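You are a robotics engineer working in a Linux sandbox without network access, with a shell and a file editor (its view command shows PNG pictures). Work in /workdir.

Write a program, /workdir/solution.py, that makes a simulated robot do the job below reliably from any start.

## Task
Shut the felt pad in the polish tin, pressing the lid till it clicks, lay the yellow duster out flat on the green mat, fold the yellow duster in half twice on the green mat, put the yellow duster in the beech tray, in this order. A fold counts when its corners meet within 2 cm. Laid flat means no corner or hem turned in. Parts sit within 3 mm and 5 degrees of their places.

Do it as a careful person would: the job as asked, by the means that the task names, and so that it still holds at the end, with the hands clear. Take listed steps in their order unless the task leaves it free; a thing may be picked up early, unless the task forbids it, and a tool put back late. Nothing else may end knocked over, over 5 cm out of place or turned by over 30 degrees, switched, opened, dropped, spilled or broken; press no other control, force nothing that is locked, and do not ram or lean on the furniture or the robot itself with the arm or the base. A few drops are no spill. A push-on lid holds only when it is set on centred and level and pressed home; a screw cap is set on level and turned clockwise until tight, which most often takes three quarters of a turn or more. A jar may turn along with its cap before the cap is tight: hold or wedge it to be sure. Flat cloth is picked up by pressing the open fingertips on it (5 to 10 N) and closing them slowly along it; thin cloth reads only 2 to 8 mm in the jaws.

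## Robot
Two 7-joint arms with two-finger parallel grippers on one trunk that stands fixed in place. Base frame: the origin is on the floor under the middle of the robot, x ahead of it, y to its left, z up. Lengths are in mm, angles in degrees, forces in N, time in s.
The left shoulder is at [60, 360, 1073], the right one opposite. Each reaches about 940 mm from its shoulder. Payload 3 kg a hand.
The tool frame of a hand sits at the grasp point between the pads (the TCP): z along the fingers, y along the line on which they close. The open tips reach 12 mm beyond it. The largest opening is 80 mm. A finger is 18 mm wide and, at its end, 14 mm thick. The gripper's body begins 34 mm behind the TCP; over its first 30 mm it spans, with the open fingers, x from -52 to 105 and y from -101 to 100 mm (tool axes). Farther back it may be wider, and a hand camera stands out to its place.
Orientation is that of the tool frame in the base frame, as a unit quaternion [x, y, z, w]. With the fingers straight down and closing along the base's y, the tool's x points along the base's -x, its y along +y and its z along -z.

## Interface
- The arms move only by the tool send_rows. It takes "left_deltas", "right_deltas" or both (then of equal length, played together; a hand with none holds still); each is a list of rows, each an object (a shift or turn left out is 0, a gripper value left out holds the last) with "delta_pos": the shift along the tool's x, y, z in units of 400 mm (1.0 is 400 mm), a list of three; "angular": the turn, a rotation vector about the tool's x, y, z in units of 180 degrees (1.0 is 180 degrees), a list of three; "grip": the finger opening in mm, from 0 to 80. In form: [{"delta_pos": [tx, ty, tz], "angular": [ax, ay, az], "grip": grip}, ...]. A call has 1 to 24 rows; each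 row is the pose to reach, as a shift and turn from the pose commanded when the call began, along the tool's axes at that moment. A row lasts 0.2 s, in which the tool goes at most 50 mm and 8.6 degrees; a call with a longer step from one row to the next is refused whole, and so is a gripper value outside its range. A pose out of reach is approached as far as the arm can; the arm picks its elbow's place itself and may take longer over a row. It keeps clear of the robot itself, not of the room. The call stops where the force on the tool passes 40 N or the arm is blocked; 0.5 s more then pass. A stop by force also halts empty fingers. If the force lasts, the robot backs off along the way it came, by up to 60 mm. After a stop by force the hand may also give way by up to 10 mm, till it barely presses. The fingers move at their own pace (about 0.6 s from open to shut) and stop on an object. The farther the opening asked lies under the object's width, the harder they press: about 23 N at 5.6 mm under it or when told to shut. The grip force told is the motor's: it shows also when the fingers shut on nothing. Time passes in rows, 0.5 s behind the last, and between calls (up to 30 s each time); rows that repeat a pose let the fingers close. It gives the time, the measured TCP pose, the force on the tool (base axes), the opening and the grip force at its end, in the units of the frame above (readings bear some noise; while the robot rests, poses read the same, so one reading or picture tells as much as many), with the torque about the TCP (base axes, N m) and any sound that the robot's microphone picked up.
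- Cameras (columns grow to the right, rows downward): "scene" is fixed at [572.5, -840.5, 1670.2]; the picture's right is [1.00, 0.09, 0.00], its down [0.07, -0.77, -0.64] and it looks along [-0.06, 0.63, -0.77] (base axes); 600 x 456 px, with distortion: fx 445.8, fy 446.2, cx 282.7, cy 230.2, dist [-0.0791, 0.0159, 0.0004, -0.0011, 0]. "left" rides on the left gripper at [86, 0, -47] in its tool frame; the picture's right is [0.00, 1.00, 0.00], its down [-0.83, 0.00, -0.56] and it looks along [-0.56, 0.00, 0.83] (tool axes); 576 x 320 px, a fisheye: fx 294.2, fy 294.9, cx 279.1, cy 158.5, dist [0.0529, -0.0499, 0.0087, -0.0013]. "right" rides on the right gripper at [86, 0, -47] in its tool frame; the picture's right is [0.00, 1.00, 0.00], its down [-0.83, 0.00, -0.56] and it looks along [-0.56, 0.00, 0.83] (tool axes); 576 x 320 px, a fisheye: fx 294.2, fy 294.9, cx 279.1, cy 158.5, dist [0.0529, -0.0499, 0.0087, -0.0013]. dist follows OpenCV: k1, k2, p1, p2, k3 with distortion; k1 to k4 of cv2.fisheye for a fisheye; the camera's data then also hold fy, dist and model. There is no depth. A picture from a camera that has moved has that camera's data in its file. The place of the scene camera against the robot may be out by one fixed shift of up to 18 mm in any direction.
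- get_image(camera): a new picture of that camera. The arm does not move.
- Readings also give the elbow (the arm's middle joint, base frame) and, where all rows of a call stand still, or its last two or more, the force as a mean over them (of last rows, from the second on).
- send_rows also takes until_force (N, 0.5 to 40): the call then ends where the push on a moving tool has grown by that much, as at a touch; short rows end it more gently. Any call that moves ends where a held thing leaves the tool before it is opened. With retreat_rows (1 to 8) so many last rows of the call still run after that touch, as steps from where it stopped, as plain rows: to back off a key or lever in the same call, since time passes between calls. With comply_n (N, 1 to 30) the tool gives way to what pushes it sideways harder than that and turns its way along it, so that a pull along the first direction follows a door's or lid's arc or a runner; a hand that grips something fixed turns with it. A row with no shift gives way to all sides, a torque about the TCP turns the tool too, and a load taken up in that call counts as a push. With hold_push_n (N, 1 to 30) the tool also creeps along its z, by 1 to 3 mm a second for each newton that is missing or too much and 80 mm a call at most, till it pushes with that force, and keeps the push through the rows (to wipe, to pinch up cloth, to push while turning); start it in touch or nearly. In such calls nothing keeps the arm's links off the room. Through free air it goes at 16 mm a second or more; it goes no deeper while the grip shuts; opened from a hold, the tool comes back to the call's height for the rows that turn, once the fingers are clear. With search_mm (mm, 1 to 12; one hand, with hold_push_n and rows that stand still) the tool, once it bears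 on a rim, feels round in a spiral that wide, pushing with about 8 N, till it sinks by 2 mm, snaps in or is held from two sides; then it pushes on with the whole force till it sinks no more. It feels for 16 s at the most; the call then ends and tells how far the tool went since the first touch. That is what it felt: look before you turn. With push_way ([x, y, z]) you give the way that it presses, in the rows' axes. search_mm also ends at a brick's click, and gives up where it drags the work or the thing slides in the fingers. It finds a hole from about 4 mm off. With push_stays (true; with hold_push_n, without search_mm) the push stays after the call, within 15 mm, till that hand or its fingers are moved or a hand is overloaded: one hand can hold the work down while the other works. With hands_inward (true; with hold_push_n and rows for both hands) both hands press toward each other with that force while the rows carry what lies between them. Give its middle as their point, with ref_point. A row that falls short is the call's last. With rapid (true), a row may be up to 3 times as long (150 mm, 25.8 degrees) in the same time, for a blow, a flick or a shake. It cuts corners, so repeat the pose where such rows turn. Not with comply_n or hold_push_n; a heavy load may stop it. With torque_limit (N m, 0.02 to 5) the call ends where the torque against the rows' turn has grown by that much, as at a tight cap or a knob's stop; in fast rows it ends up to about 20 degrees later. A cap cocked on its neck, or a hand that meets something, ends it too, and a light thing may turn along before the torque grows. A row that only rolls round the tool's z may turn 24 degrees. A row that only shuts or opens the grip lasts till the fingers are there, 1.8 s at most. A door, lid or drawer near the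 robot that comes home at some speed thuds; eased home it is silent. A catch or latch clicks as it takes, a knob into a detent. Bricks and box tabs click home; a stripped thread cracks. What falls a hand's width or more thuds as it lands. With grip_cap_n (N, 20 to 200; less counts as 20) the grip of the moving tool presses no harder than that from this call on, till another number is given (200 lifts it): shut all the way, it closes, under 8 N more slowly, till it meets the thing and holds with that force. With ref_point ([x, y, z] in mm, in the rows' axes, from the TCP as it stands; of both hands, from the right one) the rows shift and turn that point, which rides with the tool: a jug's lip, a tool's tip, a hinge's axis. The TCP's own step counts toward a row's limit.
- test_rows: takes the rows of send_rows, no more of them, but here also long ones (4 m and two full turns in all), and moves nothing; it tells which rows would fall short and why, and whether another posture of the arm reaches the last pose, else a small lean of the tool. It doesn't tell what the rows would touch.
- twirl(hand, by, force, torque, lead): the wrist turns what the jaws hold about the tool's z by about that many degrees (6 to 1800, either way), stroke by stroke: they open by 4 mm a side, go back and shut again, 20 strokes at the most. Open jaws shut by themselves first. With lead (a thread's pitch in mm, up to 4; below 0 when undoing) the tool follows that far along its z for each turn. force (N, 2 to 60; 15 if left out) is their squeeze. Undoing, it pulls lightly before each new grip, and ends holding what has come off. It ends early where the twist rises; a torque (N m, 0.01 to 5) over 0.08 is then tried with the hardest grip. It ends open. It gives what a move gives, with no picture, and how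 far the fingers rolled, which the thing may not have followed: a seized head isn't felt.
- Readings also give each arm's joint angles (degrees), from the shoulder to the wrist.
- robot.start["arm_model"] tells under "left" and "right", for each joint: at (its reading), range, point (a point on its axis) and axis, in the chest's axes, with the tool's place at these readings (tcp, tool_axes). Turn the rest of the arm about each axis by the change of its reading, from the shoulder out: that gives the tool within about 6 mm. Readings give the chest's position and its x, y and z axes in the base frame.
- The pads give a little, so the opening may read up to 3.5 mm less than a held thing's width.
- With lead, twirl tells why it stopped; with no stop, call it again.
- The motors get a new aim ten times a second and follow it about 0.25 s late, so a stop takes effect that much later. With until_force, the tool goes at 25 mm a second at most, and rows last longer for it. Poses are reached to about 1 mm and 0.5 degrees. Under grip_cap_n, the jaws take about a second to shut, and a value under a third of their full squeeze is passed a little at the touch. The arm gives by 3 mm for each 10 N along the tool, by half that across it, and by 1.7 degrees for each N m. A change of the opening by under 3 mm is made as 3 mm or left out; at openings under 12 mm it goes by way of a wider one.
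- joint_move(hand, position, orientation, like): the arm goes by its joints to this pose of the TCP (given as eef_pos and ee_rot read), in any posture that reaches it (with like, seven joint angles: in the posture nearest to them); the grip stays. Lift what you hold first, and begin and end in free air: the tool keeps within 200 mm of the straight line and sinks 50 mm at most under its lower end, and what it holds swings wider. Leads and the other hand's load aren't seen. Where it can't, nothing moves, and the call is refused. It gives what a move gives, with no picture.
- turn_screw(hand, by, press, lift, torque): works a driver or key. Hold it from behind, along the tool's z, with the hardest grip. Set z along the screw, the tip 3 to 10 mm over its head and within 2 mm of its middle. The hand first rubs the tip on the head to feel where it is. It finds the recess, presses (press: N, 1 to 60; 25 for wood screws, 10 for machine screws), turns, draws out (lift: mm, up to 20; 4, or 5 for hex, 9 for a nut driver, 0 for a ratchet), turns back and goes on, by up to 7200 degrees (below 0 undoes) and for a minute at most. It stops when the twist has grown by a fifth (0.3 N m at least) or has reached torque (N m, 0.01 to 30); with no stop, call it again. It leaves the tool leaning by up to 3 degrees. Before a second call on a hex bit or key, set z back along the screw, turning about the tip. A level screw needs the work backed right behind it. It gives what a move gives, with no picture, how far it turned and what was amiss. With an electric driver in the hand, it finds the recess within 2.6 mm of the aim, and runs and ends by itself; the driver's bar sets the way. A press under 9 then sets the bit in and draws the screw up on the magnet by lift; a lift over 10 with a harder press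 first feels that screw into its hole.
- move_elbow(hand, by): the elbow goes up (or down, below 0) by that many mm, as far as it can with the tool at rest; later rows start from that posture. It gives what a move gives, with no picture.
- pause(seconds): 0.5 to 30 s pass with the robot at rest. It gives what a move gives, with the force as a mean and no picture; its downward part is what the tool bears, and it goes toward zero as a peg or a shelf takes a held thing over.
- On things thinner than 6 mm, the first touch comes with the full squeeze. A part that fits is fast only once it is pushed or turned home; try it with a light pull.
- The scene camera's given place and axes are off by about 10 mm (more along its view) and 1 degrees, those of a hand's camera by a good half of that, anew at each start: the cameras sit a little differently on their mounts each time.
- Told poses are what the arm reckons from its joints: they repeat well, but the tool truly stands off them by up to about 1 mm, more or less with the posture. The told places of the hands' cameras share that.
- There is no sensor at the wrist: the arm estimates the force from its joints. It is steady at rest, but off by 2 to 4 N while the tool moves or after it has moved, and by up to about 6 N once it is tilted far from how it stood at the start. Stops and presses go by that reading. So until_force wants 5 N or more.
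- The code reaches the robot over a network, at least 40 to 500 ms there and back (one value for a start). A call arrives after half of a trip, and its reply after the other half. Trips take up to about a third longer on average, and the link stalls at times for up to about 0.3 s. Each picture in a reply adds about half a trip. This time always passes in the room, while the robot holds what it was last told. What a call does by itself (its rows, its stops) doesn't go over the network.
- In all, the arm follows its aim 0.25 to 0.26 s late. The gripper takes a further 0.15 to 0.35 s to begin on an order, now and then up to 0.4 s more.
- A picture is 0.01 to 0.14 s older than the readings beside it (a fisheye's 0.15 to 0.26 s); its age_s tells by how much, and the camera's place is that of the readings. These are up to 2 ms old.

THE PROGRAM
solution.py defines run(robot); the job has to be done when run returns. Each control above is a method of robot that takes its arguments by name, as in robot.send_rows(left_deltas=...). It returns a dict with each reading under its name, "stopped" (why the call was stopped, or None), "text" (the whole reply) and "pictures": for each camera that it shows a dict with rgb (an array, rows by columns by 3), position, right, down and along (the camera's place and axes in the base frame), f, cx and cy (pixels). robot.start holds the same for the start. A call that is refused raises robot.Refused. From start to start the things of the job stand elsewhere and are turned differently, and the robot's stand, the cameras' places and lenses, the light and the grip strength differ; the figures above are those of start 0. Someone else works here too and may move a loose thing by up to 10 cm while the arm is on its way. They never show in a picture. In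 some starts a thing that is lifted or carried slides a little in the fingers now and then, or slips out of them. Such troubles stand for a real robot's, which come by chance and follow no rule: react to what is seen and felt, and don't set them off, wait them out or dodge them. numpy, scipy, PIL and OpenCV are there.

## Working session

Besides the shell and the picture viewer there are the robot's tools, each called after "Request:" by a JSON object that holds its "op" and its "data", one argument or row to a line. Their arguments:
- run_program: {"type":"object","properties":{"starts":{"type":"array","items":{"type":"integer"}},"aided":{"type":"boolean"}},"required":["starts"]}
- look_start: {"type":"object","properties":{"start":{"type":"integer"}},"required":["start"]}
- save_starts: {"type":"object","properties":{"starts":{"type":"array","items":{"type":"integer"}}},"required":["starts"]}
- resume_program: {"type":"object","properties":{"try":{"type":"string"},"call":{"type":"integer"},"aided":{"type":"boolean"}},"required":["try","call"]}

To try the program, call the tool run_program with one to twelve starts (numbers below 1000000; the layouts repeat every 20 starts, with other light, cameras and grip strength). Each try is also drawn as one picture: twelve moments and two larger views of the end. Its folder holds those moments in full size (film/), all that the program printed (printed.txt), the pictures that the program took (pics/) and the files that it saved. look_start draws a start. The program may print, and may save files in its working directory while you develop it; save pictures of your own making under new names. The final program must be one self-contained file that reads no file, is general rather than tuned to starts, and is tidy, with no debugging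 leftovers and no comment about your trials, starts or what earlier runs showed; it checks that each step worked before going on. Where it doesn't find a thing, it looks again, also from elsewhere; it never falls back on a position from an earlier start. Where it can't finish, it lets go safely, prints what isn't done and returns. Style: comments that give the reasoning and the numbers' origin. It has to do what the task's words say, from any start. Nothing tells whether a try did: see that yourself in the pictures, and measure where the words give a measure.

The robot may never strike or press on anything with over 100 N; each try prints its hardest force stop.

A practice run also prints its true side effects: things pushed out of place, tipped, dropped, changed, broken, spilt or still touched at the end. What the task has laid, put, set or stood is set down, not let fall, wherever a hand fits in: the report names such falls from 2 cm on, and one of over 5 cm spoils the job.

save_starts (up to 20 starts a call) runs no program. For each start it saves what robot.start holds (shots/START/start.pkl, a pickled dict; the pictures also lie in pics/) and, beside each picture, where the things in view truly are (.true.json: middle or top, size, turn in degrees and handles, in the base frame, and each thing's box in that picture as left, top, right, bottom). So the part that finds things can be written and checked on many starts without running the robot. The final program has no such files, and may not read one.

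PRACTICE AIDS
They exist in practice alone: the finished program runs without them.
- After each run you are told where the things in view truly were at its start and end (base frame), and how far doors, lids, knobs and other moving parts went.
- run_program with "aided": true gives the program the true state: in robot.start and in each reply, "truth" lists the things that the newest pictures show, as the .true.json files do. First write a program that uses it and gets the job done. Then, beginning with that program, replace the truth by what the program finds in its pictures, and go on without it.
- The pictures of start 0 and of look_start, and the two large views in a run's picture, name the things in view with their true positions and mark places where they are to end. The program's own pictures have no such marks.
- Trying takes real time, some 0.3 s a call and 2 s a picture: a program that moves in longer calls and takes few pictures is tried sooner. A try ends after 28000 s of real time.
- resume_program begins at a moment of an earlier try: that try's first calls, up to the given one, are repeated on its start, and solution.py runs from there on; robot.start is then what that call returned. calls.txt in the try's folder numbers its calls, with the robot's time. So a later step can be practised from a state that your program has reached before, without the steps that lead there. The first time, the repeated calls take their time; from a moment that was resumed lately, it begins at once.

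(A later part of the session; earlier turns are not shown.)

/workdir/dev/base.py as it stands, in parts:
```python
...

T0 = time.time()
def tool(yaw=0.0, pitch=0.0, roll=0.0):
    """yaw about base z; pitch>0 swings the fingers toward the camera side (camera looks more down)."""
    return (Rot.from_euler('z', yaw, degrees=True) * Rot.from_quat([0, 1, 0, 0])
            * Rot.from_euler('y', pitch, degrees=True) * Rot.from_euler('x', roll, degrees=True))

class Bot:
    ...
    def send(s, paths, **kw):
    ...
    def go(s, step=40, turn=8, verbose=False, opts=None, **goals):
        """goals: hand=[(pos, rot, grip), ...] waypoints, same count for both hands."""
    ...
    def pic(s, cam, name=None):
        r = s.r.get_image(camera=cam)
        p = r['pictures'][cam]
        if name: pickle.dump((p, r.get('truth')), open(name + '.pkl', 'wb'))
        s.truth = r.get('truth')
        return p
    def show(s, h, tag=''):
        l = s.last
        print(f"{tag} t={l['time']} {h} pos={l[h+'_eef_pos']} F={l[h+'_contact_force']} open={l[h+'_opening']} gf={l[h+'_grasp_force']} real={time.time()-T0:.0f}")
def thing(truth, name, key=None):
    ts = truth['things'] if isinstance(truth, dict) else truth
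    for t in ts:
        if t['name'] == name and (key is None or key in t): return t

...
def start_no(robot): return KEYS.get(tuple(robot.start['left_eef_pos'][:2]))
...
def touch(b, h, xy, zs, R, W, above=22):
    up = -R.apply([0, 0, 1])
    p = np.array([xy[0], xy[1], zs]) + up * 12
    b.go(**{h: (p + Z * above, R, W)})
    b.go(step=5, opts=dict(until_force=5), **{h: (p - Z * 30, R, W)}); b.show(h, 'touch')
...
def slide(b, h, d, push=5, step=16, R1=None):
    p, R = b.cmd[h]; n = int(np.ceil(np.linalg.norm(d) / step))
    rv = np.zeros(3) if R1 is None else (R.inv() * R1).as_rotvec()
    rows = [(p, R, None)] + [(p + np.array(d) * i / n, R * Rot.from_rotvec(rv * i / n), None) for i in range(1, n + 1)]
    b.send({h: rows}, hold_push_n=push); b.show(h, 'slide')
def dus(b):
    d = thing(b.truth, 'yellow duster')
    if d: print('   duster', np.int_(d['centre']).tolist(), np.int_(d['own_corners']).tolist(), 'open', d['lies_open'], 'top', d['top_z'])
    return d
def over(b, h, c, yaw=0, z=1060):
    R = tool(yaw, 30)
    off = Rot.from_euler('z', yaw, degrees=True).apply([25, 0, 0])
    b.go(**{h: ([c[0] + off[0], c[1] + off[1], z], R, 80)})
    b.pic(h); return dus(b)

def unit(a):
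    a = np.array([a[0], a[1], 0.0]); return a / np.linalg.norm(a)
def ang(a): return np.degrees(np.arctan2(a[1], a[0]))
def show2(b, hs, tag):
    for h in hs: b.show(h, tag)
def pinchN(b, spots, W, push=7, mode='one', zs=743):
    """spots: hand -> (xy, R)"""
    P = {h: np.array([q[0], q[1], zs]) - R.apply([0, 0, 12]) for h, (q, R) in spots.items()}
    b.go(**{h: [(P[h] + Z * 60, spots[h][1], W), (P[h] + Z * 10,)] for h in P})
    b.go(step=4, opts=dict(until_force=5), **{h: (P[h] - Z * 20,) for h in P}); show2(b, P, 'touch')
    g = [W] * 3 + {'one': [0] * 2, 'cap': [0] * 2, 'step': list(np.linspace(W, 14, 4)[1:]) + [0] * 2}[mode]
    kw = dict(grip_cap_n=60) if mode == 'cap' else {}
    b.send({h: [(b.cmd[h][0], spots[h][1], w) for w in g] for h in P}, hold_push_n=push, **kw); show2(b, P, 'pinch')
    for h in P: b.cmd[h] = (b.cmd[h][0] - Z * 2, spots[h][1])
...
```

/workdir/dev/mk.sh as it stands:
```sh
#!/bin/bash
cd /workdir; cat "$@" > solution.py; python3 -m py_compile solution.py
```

```bash
cd /workdir; python3 - <<'E'
s=open('dev/base.py').read()
s=s.replace("T0 = time.time()\n","T0 = time.time()\nimport builtins\nLOG = open('log.txt', 'w')\nsay = builtins.print\ndef print(*a): builtins.print(*a, file=LOG, flush=True)\n",1)
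s=s[:s.index('def pinchN')]
s+='''
def pinchN(b, spots, W, push=7, zs=743, inward=0):
    """spots: hand -> (xy, R)"""
    P = {h: np.array([q[0], q[1], zs]) - R.apply([0, 0, 12]) for h, (q, R) in spots.items()}
    b.go(**{h: [(P[h] + Z * 60, spots[h][1], W), (P[h] + Z * 10,)] for h in P})
    b.go(step=4, opts=dict(until_force=5), **{h: (P[h] - Z * 20,) for h in P}); show2(b, P, 'touch')
    b.send({h: [(b.cmd[h][0], spots[h][1], w) for w in [W, W, 0]] for h in P}, hold_push_n=push); show2(b, P, 'pinch')
    for h in P: b.cmd[h] = (b.cmd[h][0] - Z * 2, spots[h][1])
    b.send({h: [(b.cmd[h][0] + Z * 2, spots[h][1], 0)] * 2 for h in P}); show2(b, P, 'shut')
def bring(b, T, dx=-80):
    d = thing(T, 'yellow duster'); c = np.array(d['centre']); oc = np.array(d['own_corners'])
    mat = np.array(thing(T, 'green mat')['top']); bd = thing(T, 'polished walnut board')
    q = np.array(d['corners']); q = q[np.argsort(q[:, 0])]; u = unit(q[2:].mean(0) - q[:2].mean(0)); v = np.array([u[1], -u[0], 0])
    R = tool(ang(u) - 90)
    tr = thing(T, 'beech tray', 'top')['top']
    goal = mat.copy(); goal[1] = (max(tr[1] + 125, mat[1] - 200) + min(bd['centre'][1] - 95, mat[1] + 200)) / 2
    b.go(right=([450, -520, 1050], tool(0)), left=([c[0], c[1], 900], R))
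    touch(b, 'left', c, 775, R, 80)
    slide(b, 'left', [0, bd['centre'][1] - 85 - 25 - b.cmd['left'][0][1], 0], step=30)
    p = b.cmd['left'][0]
    b.go(step=5, opts=dict(until_force=5), left=(p - Z * 30, R)); b.show('left', 'touch')
    dd = goal + [dx, 0, 0] - b.cmd['left'][0]; dd[2] = 0
    p, R0 = b.cmd['left']
    turn = -90 - ang(oc[3] - oc[0])
    rows = [(p + dd * i / 7, R0, None) for i in range(8)] + [(p + dd, Rot.from_euler('z', turn * i / 9, degrees=True) * R0, None) for i in range(1, 10)]
    b.send({'left': rows}, hold_push_n=5)
    b.go(left=(b.cmd['left'][0] + Z * 40,))
    return goal
def frame(oc):
    e = unit(oc[3] - oc[0]); n = np.array([-e[1], e[0], 0]); return e, n
def seq(*ws): return {h: [w[h] for w in ws] for h in ws[0]}
def brief(tag, d):
    say(tag, np.int_(d['own_corners']).tolist(), d['lies_open'], d['top_z'])
'''
open('dev/base.py','w').write(s)
E
cat > dev/e6.py <<'E'
def run(robot):
    b = Bot(robot); no = start_no(robot); T = robot.start['truth']; H = ('left', 'right')
    op, A, dyaw, tilt = {0: ('a', 45, 0, 0), 20: ('b', 45, 45, 0), 40: ('c', 30, 0, 20), 60: ('d', 45, 0, 20),
                   11: ('a', 30, 0, 0), 31: ('b', 45, 45, 20), 51: ('c', 45, 90, 0), 71: ('d', 60, 30, 0),
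                   7: ('a', 45, 90, 0), 27: ('b', 30, 60, 0), 47: ('c', 60, 0, 0), 10: ('d', 45, 45, 0)}[no]
    say('variant', op, A, dyaw, tilt)
    goal = bring(b, T)
    d = over(b, 'left', goal, -90); oc = np.array(d['own_corners'])
    e, n = frame(oc); o = oc[0] * [1, 1, 0]
    s, t, dy, W = {'a': (112, 47, 0, 38), 'b': (112, 32, -90, 38), 'c': (180, -8, -90, 44), 'd': (170, -8, 0, 38)}[op]
    R = tool(ang(n) + dy); q = o + s * e + t * n
    pinchN(b, {'left': (q, R)}, W, zs=746)
    path = [(70, 80), (110, 140), (190, 120), (255, 8)] if op in 'ab' else [(15, 70), (90, 115), (165, 85), (205, 12)]
    b.go(step=30, left=[(o + s * e + t * n + Z * (755 + z), R, 0) for t, z in path]); b.show('left', 'opened')
    b.go(left=[(None, None, 44), (b.cmd['left'][0] + Z * 50,)])
    d = over(b, 'left', goal, -90); oc = np.array(d['own_corners']); brief('opened', d)
    if np.linalg.norm(oc[3] - oc[0]) < 280: return
    W = 38; a = np.radians(A)
    du, dv = 26 * np.cos(a) + 3 + 3 * np.sin(a), 26 * np.sin(a) + 3 + 5 * np.cos(a)
    half = 150 - du - W / 2 * np.cos(a)
    def grab(oc):
        e, n = frame(oc)
        sp = {'left': (oc[0] + du * e + dv * n, tool(ang(n) - A)), 'right': (oc[3] - du * e + dv * n, tool(ang(n) + A))}
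        b.go(**{h: ([q[0], q[1], 950], R) for h, (q, R) in sp.items()})
        pinchN(b, sp, W)
    grab(oc)
    def at(x, z, g=0, w=0): return {h: ([x, goal[1] + sg * (half + w), z], tool(-sg * A), g) for h, sg in (('left', 1), ('right', -1))}
    x0 = (oc[0][0] + oc[3][0]) / 2
    b.go(step=30, **seq(at(x0 + 60, 900), at(goal[0] + 130, 1075))); show2(b, H, 'lifted')
    b.pic('left'); dus(b)
    b.go(step=25, **seq(at(goal[0] + 110, 1020), at(goal[0] + 40, 940), at(goal[0] - 100, 800), at(goal[0] - 150, 756)))
    b.go(**seq(at(goal[0] - 150, 756, W + 4, 12), at(goal[0] - 150, 756, W + 4, 12), at(goal[0] - 150, 800, W + 4, 15)))
    b.go(right=([450, -420, 1000], tool(0)), left=([goal[0], goal[1] + 150, 950],))
    d = over(b, 'left', goal, -90); oc = np.array(d['own_corners']); brief('laid', d)
    if d['lies_open'] < 0.9: return
    grab(oc); e, n = frame(oc)
    o = (oc[0] + oc[3]) / 2; o[2] = 0
    def fp(s, z, k, g=0, w=0): return {h: (o + s * n - sg * (half + w) * e + Z * (752 + z), Rot.from_rotvec(-e * np.radians(tilt * k)) * tool(ang(n) - sg * (A + dyaw * k)), g) for h, sg in (('left', 1), ('right', -1))}
    b.go(step=25, **seq(fp(dv + 10, 45, 0), fp(80, 95, .1), fp(150, 115, .4), fp(220, 85, .8), fp(265, 25, 1))); show2(b, H, 'over')
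    b.pic('left'); brief('held', dus(b))
    b.go(step=15, **seq(fp(265, 25, 1, W + 10), fp(265, 25, 1, W + 10), fp(280, 75, 1, W + 10, 15)))
    b.go(right=([450, -420, 1000], tool(0)), left=([goal[0], goal[1] + 150, 950], tool(-90)))
    d = over(b, 'left', goal, -90); brief('fold1', d)
E
dev/mk.sh dev/base.py dev/e6.py
```

```text
(no output)
```

Request:
{"op": "run_program", "data": {
  "starts": [0,20,40,60,11,31,51,71,7,27,47,10],
  "aided": true
}}

```text
start 0: the program ran to its end; ended at 44 s after 17 calls; force stops 0; side effects: none; picture: runs/008_start0/film.png
truly, at the start (base frame, mm): polish tin middle [829.0, -361.0, 760.0], turned -110.0 degrees; felt pad middle [713.0, -320.0, 749.0], turned -162.0 degrees; red tin lid middle [707.0, -504.0, 748.0], turned 170.0 degrees; yellow duster middle [519.0, 266.0, 761.0], its own corners [[399.0, 205.0, 761.0], [348.0, 266.0, 761.0], [641.0, 329.0, 749.0], [691.0, 262.0, 761.0]], 37% lying open; green mat top [538.0, -50.0, 740.0], turned -90.0 degrees; beech tray top [441.0, -396.0, 746.0], turned -89.0 degrees; polished walnut board middle [527.0, 191.0, 750.0], turned -87.0 degrees; raised ash panel middle [563.0, 435.0, 808.0], turned -90.0 degrees; raised ash panel middle [633.0, 435.0, 808.0], turned -90.0 degrees; beech tray middle [441.0, -396.0, 753.0], turned -89.0 degrees
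truly, at the end (base frame, mm): polish tin middle [829.0, -361.0, 760.0], turned -110.0 degrees; felt pad middle [713.0, -320.0, 749.0], turned -162.0 degrees; red tin lid middle [707.0, -504.0, 748.0], turned 170.0 degrees; yellow duster middle [650.0, -61.0, 753.0], its own corners [[627.0, -4.0, 741.0], [638.0, -3.0, 742.0], [627.0, -156.0, 753.0], [544.0, -104.0, 741.0]], 23% lying open; green mat top [538.0, -50.0, 740.0], turned -90.0 degrees; beech tray top [441.0, -396.0, 746.0], turned -89.0 degrees; beech tray middle [441.0, -396.0, 753.0], turned -89.0 degrees; polished walnut board middle [527.0, 191.0, 750.0], turned -87.0 degrees
variant a 45 0 0
opened [[627, -4, 741], [638, -3, 742], [627, -156, 753], [544, -104, 741]] 0.23 787.0

start 20: the program ran to its end; ended at 39 s after 17 calls; force stops 0; side effects: none; picture: runs/008_start20/film.png
truly, at the start (base frame, mm): polish tin middle [829.0, -361.0, 760.0], turned -110.0 degrees; felt pad middle [713.0, -320.0, 749.0], turned -162.0 degrees; red tin lid middle [707.0, -504.0, 748.0], turned 170.0 degrees; yellow duster middle [519.0, 266.0, 761.0], its own corners [[399.0, 205.0, 761.0], [348.0, 266.0, 761.0], [641.0, 329.0, 749.0], [691.0, 262.0, 761.0]], 37% lying open; green mat top [538.0, -50.0, 740.0], turned -90.0 degrees; beech tray top [441.0, -396.0, 746.0], turned -89.0 degrees; beech tray middle [441.0, -396.0, 753.0], turned -89.0 degrees; polished walnut board middle [527.0, 191.0, 750.0], turned -87.0 degrees; raised ash panel middle [563.0, 435.0, 808.0], turned -90.0 degrees; oak end rail middle [418.0, 410.0, 750.0], turned -91.0 degrees
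truly, at the end (base frame, mm): polish tin middle [829.0, -361.0, 760.0], turned -110.0 degrees; felt pad middle [713.0, -320.0, 749.0], turned -162.0 degrees; red tin lid middle [707.0, -504.0, 748.0], turned 170.0 degrees; yellow duster middle [585.0, -59.0, 748.0], its own corners [[434.0, 53.0, 741.0], [685.0, -37.0, 741.0], [635.0, -105.0, 741.0], [491.0, -219.0, 765.0]], 59% lying open; green mat top [538.0, -50.0, 740.0], turned -90.0 degrees; beech tray top [441.0, -396.0, 746.0], turned -89.0 degrees; beech tray middle [441.0, -396.0, 753.0], turned -89.0 degrees; polished walnut board middle [527.0, 191.0, 750.0], turned -87.0 degrees
variant b 45 45 0
opened [[434, 53, 741], [685, -37, 741], [635, -105, 741], [491, -219, 765]] 0.59 777.0

start 40: the program ran to its end; ended at 72 s after 29 calls; force stops 0; side effects: none; picture: runs/008_start40/film.png
truly, at the start (base frame, mm): polish tin middle [829.0, -361.0, 760.0], turned -110.0 degrees; felt pad middle [713.0, -320.0, 749.0], turned -162.0 degrees; red tin lid middle [707.0, -504.0, 748.0], turned 170.0 degrees; yellow duster middle [519.0, 266.0, 761.0], its own corners [[399.0, 205.0, 761.0], [348.0, 266.0, 761.0], [641.0, 329.0, 749.0], [691.0, 262.0, 761.0]], 37% lying open; green mat top [538.0, -50.0, 740.0], turned -90.0 degrees; beech tray top [441.0, -396.0, 746.0], turned -89.0 degrees; polished walnut board middle [527.0, 191.0, 750.0], turned -87.0 degrees; beech tray middle [441.0, -396.0, 753.0], turned -89.0 degrees; raised ash panel middle [563.0, 435.0, 808.0], turned -90.0 degrees; oak end rail middle [418.0, 410.0, 750.0], turned -91.0 degrees
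truly, at the end (base frame, mm): polish tin middle [829.0, -361.0, 760.0], turned -110.0 degrees; felt pad middle [713.0, -320.0, 749.0], turned -162.0 degrees; red tin lid middle [707.0, -504.0, 748.0], turned 170.0 degrees; yellow duster middle [550.0, 24.0, 752.0], its own corners [[375.0, 71.0, 752.0], [529.0, -36.0, 744.0], [706.0, 46.0, 751.0], [539.0, -31.0, 741.0]], 29% lying open; green mat top [538.0, -50.0, 740.0], turned -90.0 degrees; beech tray top [441.0, -396.0, 746.0], turned -89.0 degrees; beech tray middle [441.0, -396.0, 753.0], turned -89.0 degrees; polished walnut board middle [527.0, 191.0, 750.0], turned -87.0 degrees
variant c 30 0 20
opened [[433, 47, 741], [464, -18, 743], [659, -187, 741], [464, -253, 741]] 0.53 778.0
laid [[375, 71, 752], [529, -36, 744], [706, 46, 751], [539, -31, 741]] 0.29 783.0

start 60: the program ran to its end; ended at 39 s after 17 calls; force stops 0; side effects: none; picture: runs/008_start60/film.png
truly, at the start (base frame, mm): polish tin middle [829.0, -361.0, 760.0], turned -110.0 degrees; felt pad middle [713.0, -320.0, 749.0], turned -162.0 degrees; red tin lid middle [707.0, -504.0, 748.0], turned 170.0 degrees; yellow duster middle [519.0, 266.0, 761.0], its own corners [[399.0, 205.0, 761.0], [348.0, 266.0, 761.0], [641.0, 329.0, 749.0], [691.0, 262.0, 761.0]], 37% lying open; green mat top [538.0, -50.0, 740.0], turned -90.0 degrees; beech tray top [441.0, -396.0, 746.0], turned -89.0 degrees; polished walnut board middle [527.0, 191.0, 750.0], turned -87.0 degrees; beech tray middle [441.0, -396.0, 753.0], turned -89.0 degrees; raised ash panel middle [563.0, 435.0, 808.0], turned -90.0 degrees; raised ash panel middle [633.0, 435.0, 808.0], turned -90.0 degrees; oak end rail middle [418.0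, 410.0, 750.0], turned -91.0 degrees; oak double grooved rail middle [418.0, 480.0, 750.0], turned -88.0 degrees
truly, at the end (base frame, mm): polish tin middle [829.0, -361.0, 760.0], turned -110.0 degrees; felt pad middle [713.0, -320.0, 749.0], turned -162.0 degrees; red tin lid middle [707.0, -504.0, 748.0], turned 170.0 degrees; yellow duster middle [613.0, -84.0, 751.0], its own corners [[487.0, -59.0, 741.0], [507.0, -9.0, 742.0], [689.0, -166.0, 756.0], [628.0, -224.0, 741.0]], 30% lying open; green mat top [538.0, -50.0, 740.0], turned -90.0 degrees; beech tray top [441.0, -396.0, 746.0], turned -89.0 degrees; beech tray middle [441.0, -396.0, 753.0], turned -89.0 degrees; polished walnut board middle [527.0, 191.0, 750.0], turned -87.0 degrees
variant d 45 0 20
opened [[487, -59, 741], [507, -9, 742], [689, -166, 756], [628, -224, 741]] 0.3 788.0

start 11: the program ran to its end; ended at 48 s after 17 calls; force stops 0; side effects: none; picture: runs/008_start11/film.png
truly, at the start (base frame, mm): polish tin middle [725.0, -276.0, 760.0], turned 112.0 degrees; felt pad middle [642.0, -276.0, 749.0], turned 106.0 degrees; red tin lid middle [712.0, -372.0, 748.0], turned -146.0 degrees; yellow duster middle [521.0, 235.0, 763.0], its own corners [[398.0, 184.0, 753.0], [355.0, 250.0, 741.0], [648.0, 290.0, 773.0], [692.0, 215.0, 761.0]], 37% lying open; green mat top [538.0, -50.0, 740.0], turned -90.0 degrees; beech tray top [448.0, -391.0, 746.0], turned -90.0 degrees; polished walnut board middle [597.0, 223.0, 750.0], turned -93.0 degrees; raised ash panel middle [563.0, 435.0, 808.0], turned -90.0 degrees; raised ash panel middle [633.0, 435.0, 808.0], turned -90.0 degrees; beech tray middle [448.0, -391.0, 753.0], turned -90.0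 degrees; oak end rail middle [418.0, 410.0, 750.0], turned -91.0 degrees; oak double grooved rail middle [418.0, 480.0, 750.0], turned -88.0 degrees
truly, at the end (base frame, mm): polish tin middle [725.0, -276.0, 760.0], turned 112.0 degrees; felt pad middle [642.0, -276.0, 749.0], turned 106.0 degrees; red tin lid middle [712.0, -372.0, 748.0], turned -146.0 degrees; yellow duster middle [657.0, -29.0, 754.0], its own corners [[637.0, -2.0, 741.0], [658.0, -4.0, 741.0], [648.0, -127.0, 743.0], [565.0, -95.0, 741.0]], 22% lying open; green mat top [538.0, -50.0, 740.0], turned -90.0 degrees; beech tray top [448.0, -391.0, 746.0], turned -90.0 degrees; beech tray middle [448.0, -391.0, 753.0], turned -90.0 degrees; polished walnut board middle [597.0, 223.0, 750.0], turned -93.0 degrees
variant a 30 0 0
opened [[637, -2, 741], [658, -4, 741], [648, -127, 743], [565, -95, 741]] 0.22 812.0

start 31: the program ran to its end; ended at 65 s after 29 calls; force stops 0; side effects: none; picture: runs/008_start31/film.png
truly, at the start (base frame, mm): polish tin middle [725.0, -276.0, 760.0], turned 112.0 degrees; felt pad middle [642.0, -276.0, 749.0], turned 106.0 degrees; red tin lid middle [712.0, -372.0, 748.0], turned -146.0 degrees; yellow duster middle [521.0, 235.0, 763.0], its own corners [[398.0, 184.0, 753.0], [355.0, 250.0, 741.0], [648.0, 290.0, 773.0], [692.0, 215.0, 761.0]], 37% lying open; green mat top [538.0, -50.0, 740.0], turned -90.0 degrees; beech tray top [448.0, -391.0, 746.0], turned -90.0 degrees; beech tray middle [448.0, -391.0, 753.0], turned -90.0 degrees; polished walnut board middle [597.0, 223.0, 750.0], turned -93.0 degrees; raised ash panel middle [563.0, 435.0, 808.0], turned -90.0 degrees; raised ash panel middle [633.0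, 435.0, 808.0], turned -90.0 degrees; oak end rail middle [418.0, 410.0, 750.0], turned -91.0 degrees
truly, at the end (base frame, mm): polish tin middle [725.0, -276.0, 760.0], turned 112.0 degrees; felt pad middle [642.0, -276.0, 749.0], turned 106.0 degrees; red tin lid middle [712.0, -372.0, 748.0], turned -146.0 degrees; yellow duster middle [510.0, -72.0, 745.0], its own corners [[361.0, 80.0, 753.0], [624.0, 77.0, 745.0], [604.0, -207.0, 741.0], [359.0, -219.0, 741.0]], 84% lying open; green mat top [538.0, -50.0, 740.0], turned -90.0 degrees; beech tray top [448.0, -391.0, 746.0], turned -90.0 degrees; beech tray middle [448.0, -391.0, 753.0], turned -90.0 degrees; polished walnut board middle [597.0, 223.0, 750.0], turned -93.0 degrees
variant b 45 45 20
opened [[431, 67, 741], [649, -27, 741], [626, -119, 741], [498, -219, 757]] 0.63 770.0
laid [[361, 80, 753], [624, 77, 745], [604, -207, 741], [359, -219, 741]] 0.84 778.0

start 51: the program ran to its end; ended at 100 s after 40 calls; force stops 0; side effects: none; picture: runs/008_start51/film.png
truly, at the start (base frame, mm): polish tin middle [725.0, -277.0, 760.0], turned 112.0 degrees; felt pad middle [642.0, -276.0, 749.0], turned 106.0 degrees; red tin lid middle [711.0, -372.0, 748.0], turned -146.0 degrees; yellow duster middle [521.0, 235.0, 763.0], its own corners [[398.0, 184.0, 753.0], [355.0, 249.0, 741.0], [648.0, 290.0, 773.0], [692.0, 214.0, 761.0]], 37% lying open; green mat top [538.0, -50.0, 740.0], turned -90.0 degrees; beech tray top [448.0, -391.0, 746.0], turned -90.0 degrees; beech tray middle [448.0, -391.0, 753.0], turned -90.0 degrees; polished walnut board middle [598.0, 223.0, 750.0], turned -93.0 degrees; raised ash panel middle [633.0, 435.0, 808.0], turned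 -90.0 degrees; raised ash panel middle [563.0, 435.0, 808.0], turned -90.0 degrees; oak end rail middle [418.0, 410.0, 750.0], turned -91.0 degrees
truly, at the end (base frame, mm): polish tin middle [725.0, -277.0, 760.0], turned 112.0 degrees; felt pad middle [642.0, -276.0, 749.0], turned 106.0 degrees; red tin lid middle [711.0, -372.0, 748.0], turned -146.0 degrees; yellow duster middle [586.0, -72.0, 746.0], its own corners [[621.0, 84.0, 755.0], [635.0, 61.0, 741.0], [643.0, -226.0, 741.0], [671.0, -189.0, 746.0]], 45% lying open; green mat top [538.0, -50.0, 740.0], turned -90.0 degrees; beech tray top [448.0, -391.0, 746.0], turned -90.0 degrees; beech tray middle [448.0, -391.0, 753.0], turned -90.0 degrees; polished walnut board middle [598.0, 223.0, 750.0], turned -93.0 degrees
variant c 45 90 0
opened [[431, 46, 741], [490, 31, 742], [667, -183, 741], [517, -241, 741]] 0.52 773.0
laid [[355, 85, 751], [639, 61, 741], [616, -217, 741], [352, -210, 750]] 0.95 758.0
held [[629, 79, 771], [635, 61, 741], [643, -226, 741], [635, -201, 778]] 0.44 778.0
fold1 [[621, 84, 755], [635, 61, 741], [643, -226, 741], [671, -189, 746]] 0.45 772.0

start 71: the program ran to its end; ended at 41 s after 17 calls; force stops 0; side effects: none; picture: runs/008_start71/film.png
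truly, at the start (base frame, mm): polish tin middle [725.0, -276.0, 760.0], turned 112.0 degrees; felt pad middle [642.0, -276.0, 749.0], turned 106.0 degrees; red tin lid middle [712.0, -372.0, 748.0], turned -146.0 degrees; yellow duster middle [521.0, 235.0, 763.0], its own corners [[398.0, 184.0, 753.0], [355.0, 250.0, 741.0], [648.0, 290.0, 773.0], [692.0, 215.0, 761.0]], 37% lying open; green mat top [538.0, -50.0, 740.0], turned -90.0 degrees; beech tray top [448.0, -391.0, 746.0], turned -90.0 degrees; polished walnut board middle [597.0, 223.0, 750.0], turned -93.0 degrees; beech tray middle [448.0, -391.0, 753.0], turned -90.0 degrees; raised ash panel middle [633.0, 435.0, 808.0], turned -90.0 degrees; raised ash panel middle [563.0, 435.0, 808.0], turned -90.0 degrees
truly, at the end (base frame, mm): polish tin middle [725.0, -276.0, 760.0], turned 112.0 degrees; felt pad middle [642.0, -276.0, 749.0], turned 106.0 degrees; red tin lid middle [712.0, -372.0, 748.0], turned -146.0 degrees; yellow duster middle [611.0, -70.0, 749.0], its own corners [[479.0, -7.0, 741.0], [521.0, 16.0, 743.0], [691.0, -159.0, 746.0], [607.0, -200.0, 741.0]], 34% lying open; green mat top [538.0, -50.0, 740.0], turned -90.0 degrees; beech tray top [448.0, -391.0, 746.0], turned -90.0 degrees; beech tray middle [448.0, -391.0, 753.0], turned -90.0 degrees; polished walnut board middle [597.0, 223.0, 750.0], turned -93.0 degrees
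variant d 60 30 0
opened [[479, -7, 741], [521, 16, 743], [691, -159, 746], [607, -200, 741]] 0.34 781.0

start 7: the program ran to its end; ended at 37 s after 17 calls; force stops 0; side effects: none; picture: runs/008_start7/film.png
truly, at the start (base frame, mm): polish tin middle [642.0, -272.0, 760.0], turned -67.0 degrees; felt pad middle [783.0, -170.0, 749.0], turned 77.0 degrees; red tin lid middle [829.0, -428.0, 748.0], turned -153.0 degrees; yellow duster middle [524.0, 241.0, 765.0], its own corners [[401.0, 184.0, 761.0], [354.0, 247.0, 759.0], [649.0, 301.0, 774.0], [696.0, 228.0, 761.0]], 37% lying open; green mat top [538.0, -50.0, 740.0], turned -90.0 degrees; beech tray top [449.0, -333.0, 746.0], turned -82.0 degrees; polished walnut board middle [555.0, 231.0, 750.0], turned -93.0 degrees; raised ash panel middle [563.0, 435.0, 808.0], turned -90.0 degrees; raised ash panel middle [633.0, 435.0, 808.0], turned -90.0 degrees; oak end rail middle [418.0, 410.0, 750.0], turned -91.0 degrees
truly, at the end (base frame, mm): polish tin middle [642.0, -272.0, 760.0], turned -67.0 degrees; felt pad middle [783.0, -170.0, 749.0], turned 77.0 degrees; red tin lid middle [829.0, -428.0, 748.0], turned -153.0 degrees; yellow duster middle [655.0, -3.0, 753.0], its own corners [[625.0, 29.0, 741.0], [653.0, 30.0, 743.0], [643.0, -93.0, 744.0], [560.0, -59.0, 741.0]], 22% lying open; green mat top [538.0, -50.0, 740.0], turned -90.0 degrees; beech tray top [449.0, -333.0, 746.0], turned -82.0 degrees; beech tray middle [449.0, -333.0, 753.0], turned -82.0 degrees; polished walnut board middle [555.0, 231.0, 750.0], turned -93.0 degrees
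variant a 45 90 0
opened [[625, 29, 741], [653, 30, 743], [643, -93, 744], [560, -59, 741]] 0.22 789.0

start 27: the program ran to its end; ended at 67 s after 29 calls; force stops 0; side effects: none; picture: runs/008_start27/film.png
truly, at the start (base frame, mm): polish tin middle [642.0, -272.0, 760.0], turned -67.0 degrees; felt pad middle [783.0, -171.0, 749.0], turned 77.0 degrees; red tin lid middle [829.0, -429.0, 748.0], turned -153.0 degrees; yellow duster middle [524.0, 240.0, 765.0], its own corners [[401.0, 184.0, 761.0], [354.0, 247.0, 759.0], [649.0, 301.0, 774.0], [696.0, 228.0, 761.0]], 37% lying open; green mat top [538.0, -50.0, 740.0], turned -90.0 degrees; beech tray top [449.0, -334.0, 746.0], turned -82.0 degrees; polished walnut board middle [555.0, 231.0, 750.0], turned -93.0 degrees; beech tray middle [449.0, -334.0, 753.0], turned -82.0 degrees; raised ash panel middle [563.0, 435.0, 808.0], turned -90.0 degrees; raised ash panel middle [633.0, 435.0, 808.0], turned -90.0 degrees; oak end rail middle [418.0, 410.0, 750.0], turned -91.0 degrees
truly, at the end (base frame, mm): polish tin middle [642.0, -272.0, 760.0], turned -67.0 degrees; felt pad middle [783.0, -171.0, 749.0], turned 77.0 degrees; red tin lid middle [829.0, -429.0, 748.0], turned -153.0 degrees; yellow duster middle [507.0, -53.0, 745.0], its own corners [[365.0, 110.0, 745.0], [667.0, 53.0, 748.0], [616.0, -54.0, 746.0], [355.0, -182.0, 755.0]], 76% lying open; green mat top [538.0, -50.0, 740.0], turned -90.0 degrees; beech tray top [449.0, -334.0, 746.0], turned -82.0 degrees; beech tray middle [449.0, -334.0, 753.0], turned -82.0 degrees; polished walnut board middle [555.0, 231.0, 750.0], turned -93.0 degrees
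variant b 30 60 0
opened [[453, 103, 741], [664, -2, 741], [587, -121, 741], [508, -185, 759]] 0.5 780.0
laid [[365, 110, 745], [667, 53, 748], [616, -54, 746], [355, -182, 755]] 0.76 763.0

start 47: the program ran to its end; ended at 62 s after 29 calls; force stops 1, the hardest at 40 N; side effects: none; picture: runs/008_start47/film.png
truly, at the start (base frame, mm): polish tin middle [642.0, -272.0, 760.0], turned -67.0 degrees; felt pad middle [783.0, -171.0, 749.0], turned 77.0 degrees; red tin lid middle [829.0, -429.0, 748.0], turned -153.0 degrees; yellow duster middle [524.0, 240.0, 765.0], its own corners [[401.0, 184.0, 761.0], [354.0, 247.0, 759.0], [649.0, 301.0, 774.0], [696.0, 228.0, 761.0]], 37% lying open; green mat top [538.0, -50.0, 740.0], turned -90.0 degrees; beech tray top [449.0, -334.0, 746.0], turned -82.0 degrees; beech tray middle [449.0, -334.0, 753.0], turned -82.0 degrees; polished walnut board middle [555.0, 231.0, 750.0], turned -93.0 degrees; raised ash panel middle [633.0, 435.0, 808.0], turned -90.0 degrees; raised ash panel middle [563.0, 435.0, 808.0], turned -90.0 degrees; oak end rail middle [418.0, 410.0, 750.0], turned -91.0 degrees
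truly, at the end (base frame, mm): polish tin middle [642.0, -272.0, 760.0], turned -67.0 degrees; felt pad middle [783.0, -171.0, 749.0], turned 77.0 degrees; red tin lid middle [829.0, -429.0, 748.0], turned -153.0 degrees; yellow duster middle [548.0, -58.0, 748.0], its own corners [[437.0, 90.0, 741.0], [477.0, 27.0, 742.0], [668.0, -74.0, 741.0], [453.0, -208.0, 741.0]], 55% lying open; green mat top [538.0, -50.0, 740.0], turned -90.0 degrees; beech tray top [444.0, -330.0, 746.0], turned -80.0 degrees; beech tray middle [444.0, -330.0, 753.0], turned -80.0 degrees; polished walnut board middle [555.0, 231.0, 750.0], turned -93.0 degrees
variant c 60 0 0
opened [[437, 90, 741], [477, 27, 742], [672, -74, 741], [456, -212, 741]] 0.56 779.0
laid [[437, 90, 741], [477, 27, 742], [668, -74, 741], [453, -208, 741]] 0.55 779.0

start 10: the program ran to its end; ended at 43 s after 17 calls; force stops 0; side effects: none; picture: runs/008_start10/film.png
truly, at the start (base frame, mm): polish tin middle [582.0, -373.0, 760.0], turned -51.0 degrees; felt pad middle [704.0, -296.0, 749.0], turned -123.0 degrees; red tin lid middle [755.0, -384.0, 748.0], turned 90.0 degrees; yellow duster middle [467.0, 292.0, 764.0], its own corners [[344.0, 233.0, 761.0], [297.0, 298.0, 759.0], [591.0, 354.0, 770.0], [639.0, 281.0, 761.0]], 37% lying open; green mat top [488.0, 0.0, 740.0], turned -90.0 degrees; beech tray top [407.0, -306.0, 746.0], turned -89.0 degrees; beech tray middle [407.0, -306.0, 753.0], turned -89.0 degrees; polished walnut board middle [490.0, 244.0, 750.0], turned -93.0 degrees; raised ash panel middle [583.0, 485.0, 808.0], turned -90.0 degrees; raised ash panel middle [513.0, 485.0, 808.0], turned -90.0 degrees
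truly, at the end (base frame, mm): polish tin middle [582.0, -373.0, 760.0], turned -51.0 degrees; felt pad middle [704.0, -296.0, 749.0], turned -123.0 degrees; red tin lid middle [755.0, -384.0, 748.0], turned 90.0 degrees; yellow duster middle [517.0, -33.0, 747.0], its own corners [[389.0, 83.0, 741.0], [449.0, 63.0, 743.0], [560.0, -51.0, 741.0], [438.0, -163.0, 753.0]], 44% lying open; green mat top [488.0, 0.0, 740.0], turned -90.0 degrees; beech tray top [407.0, -306.0, 746.0], turned -89.0 degrees; beech tray middle [407.0, -306.0, 753.0], turned -89.0 degrees; polished walnut board middle [490.0, 244.0, 750.0], turned -93.0 degrees
variant d 45 45 0
opened [[389, 83, 741], [449, 63, 743], [560, -51, 741], [438, -163, 753]] 0.44 785.0
```

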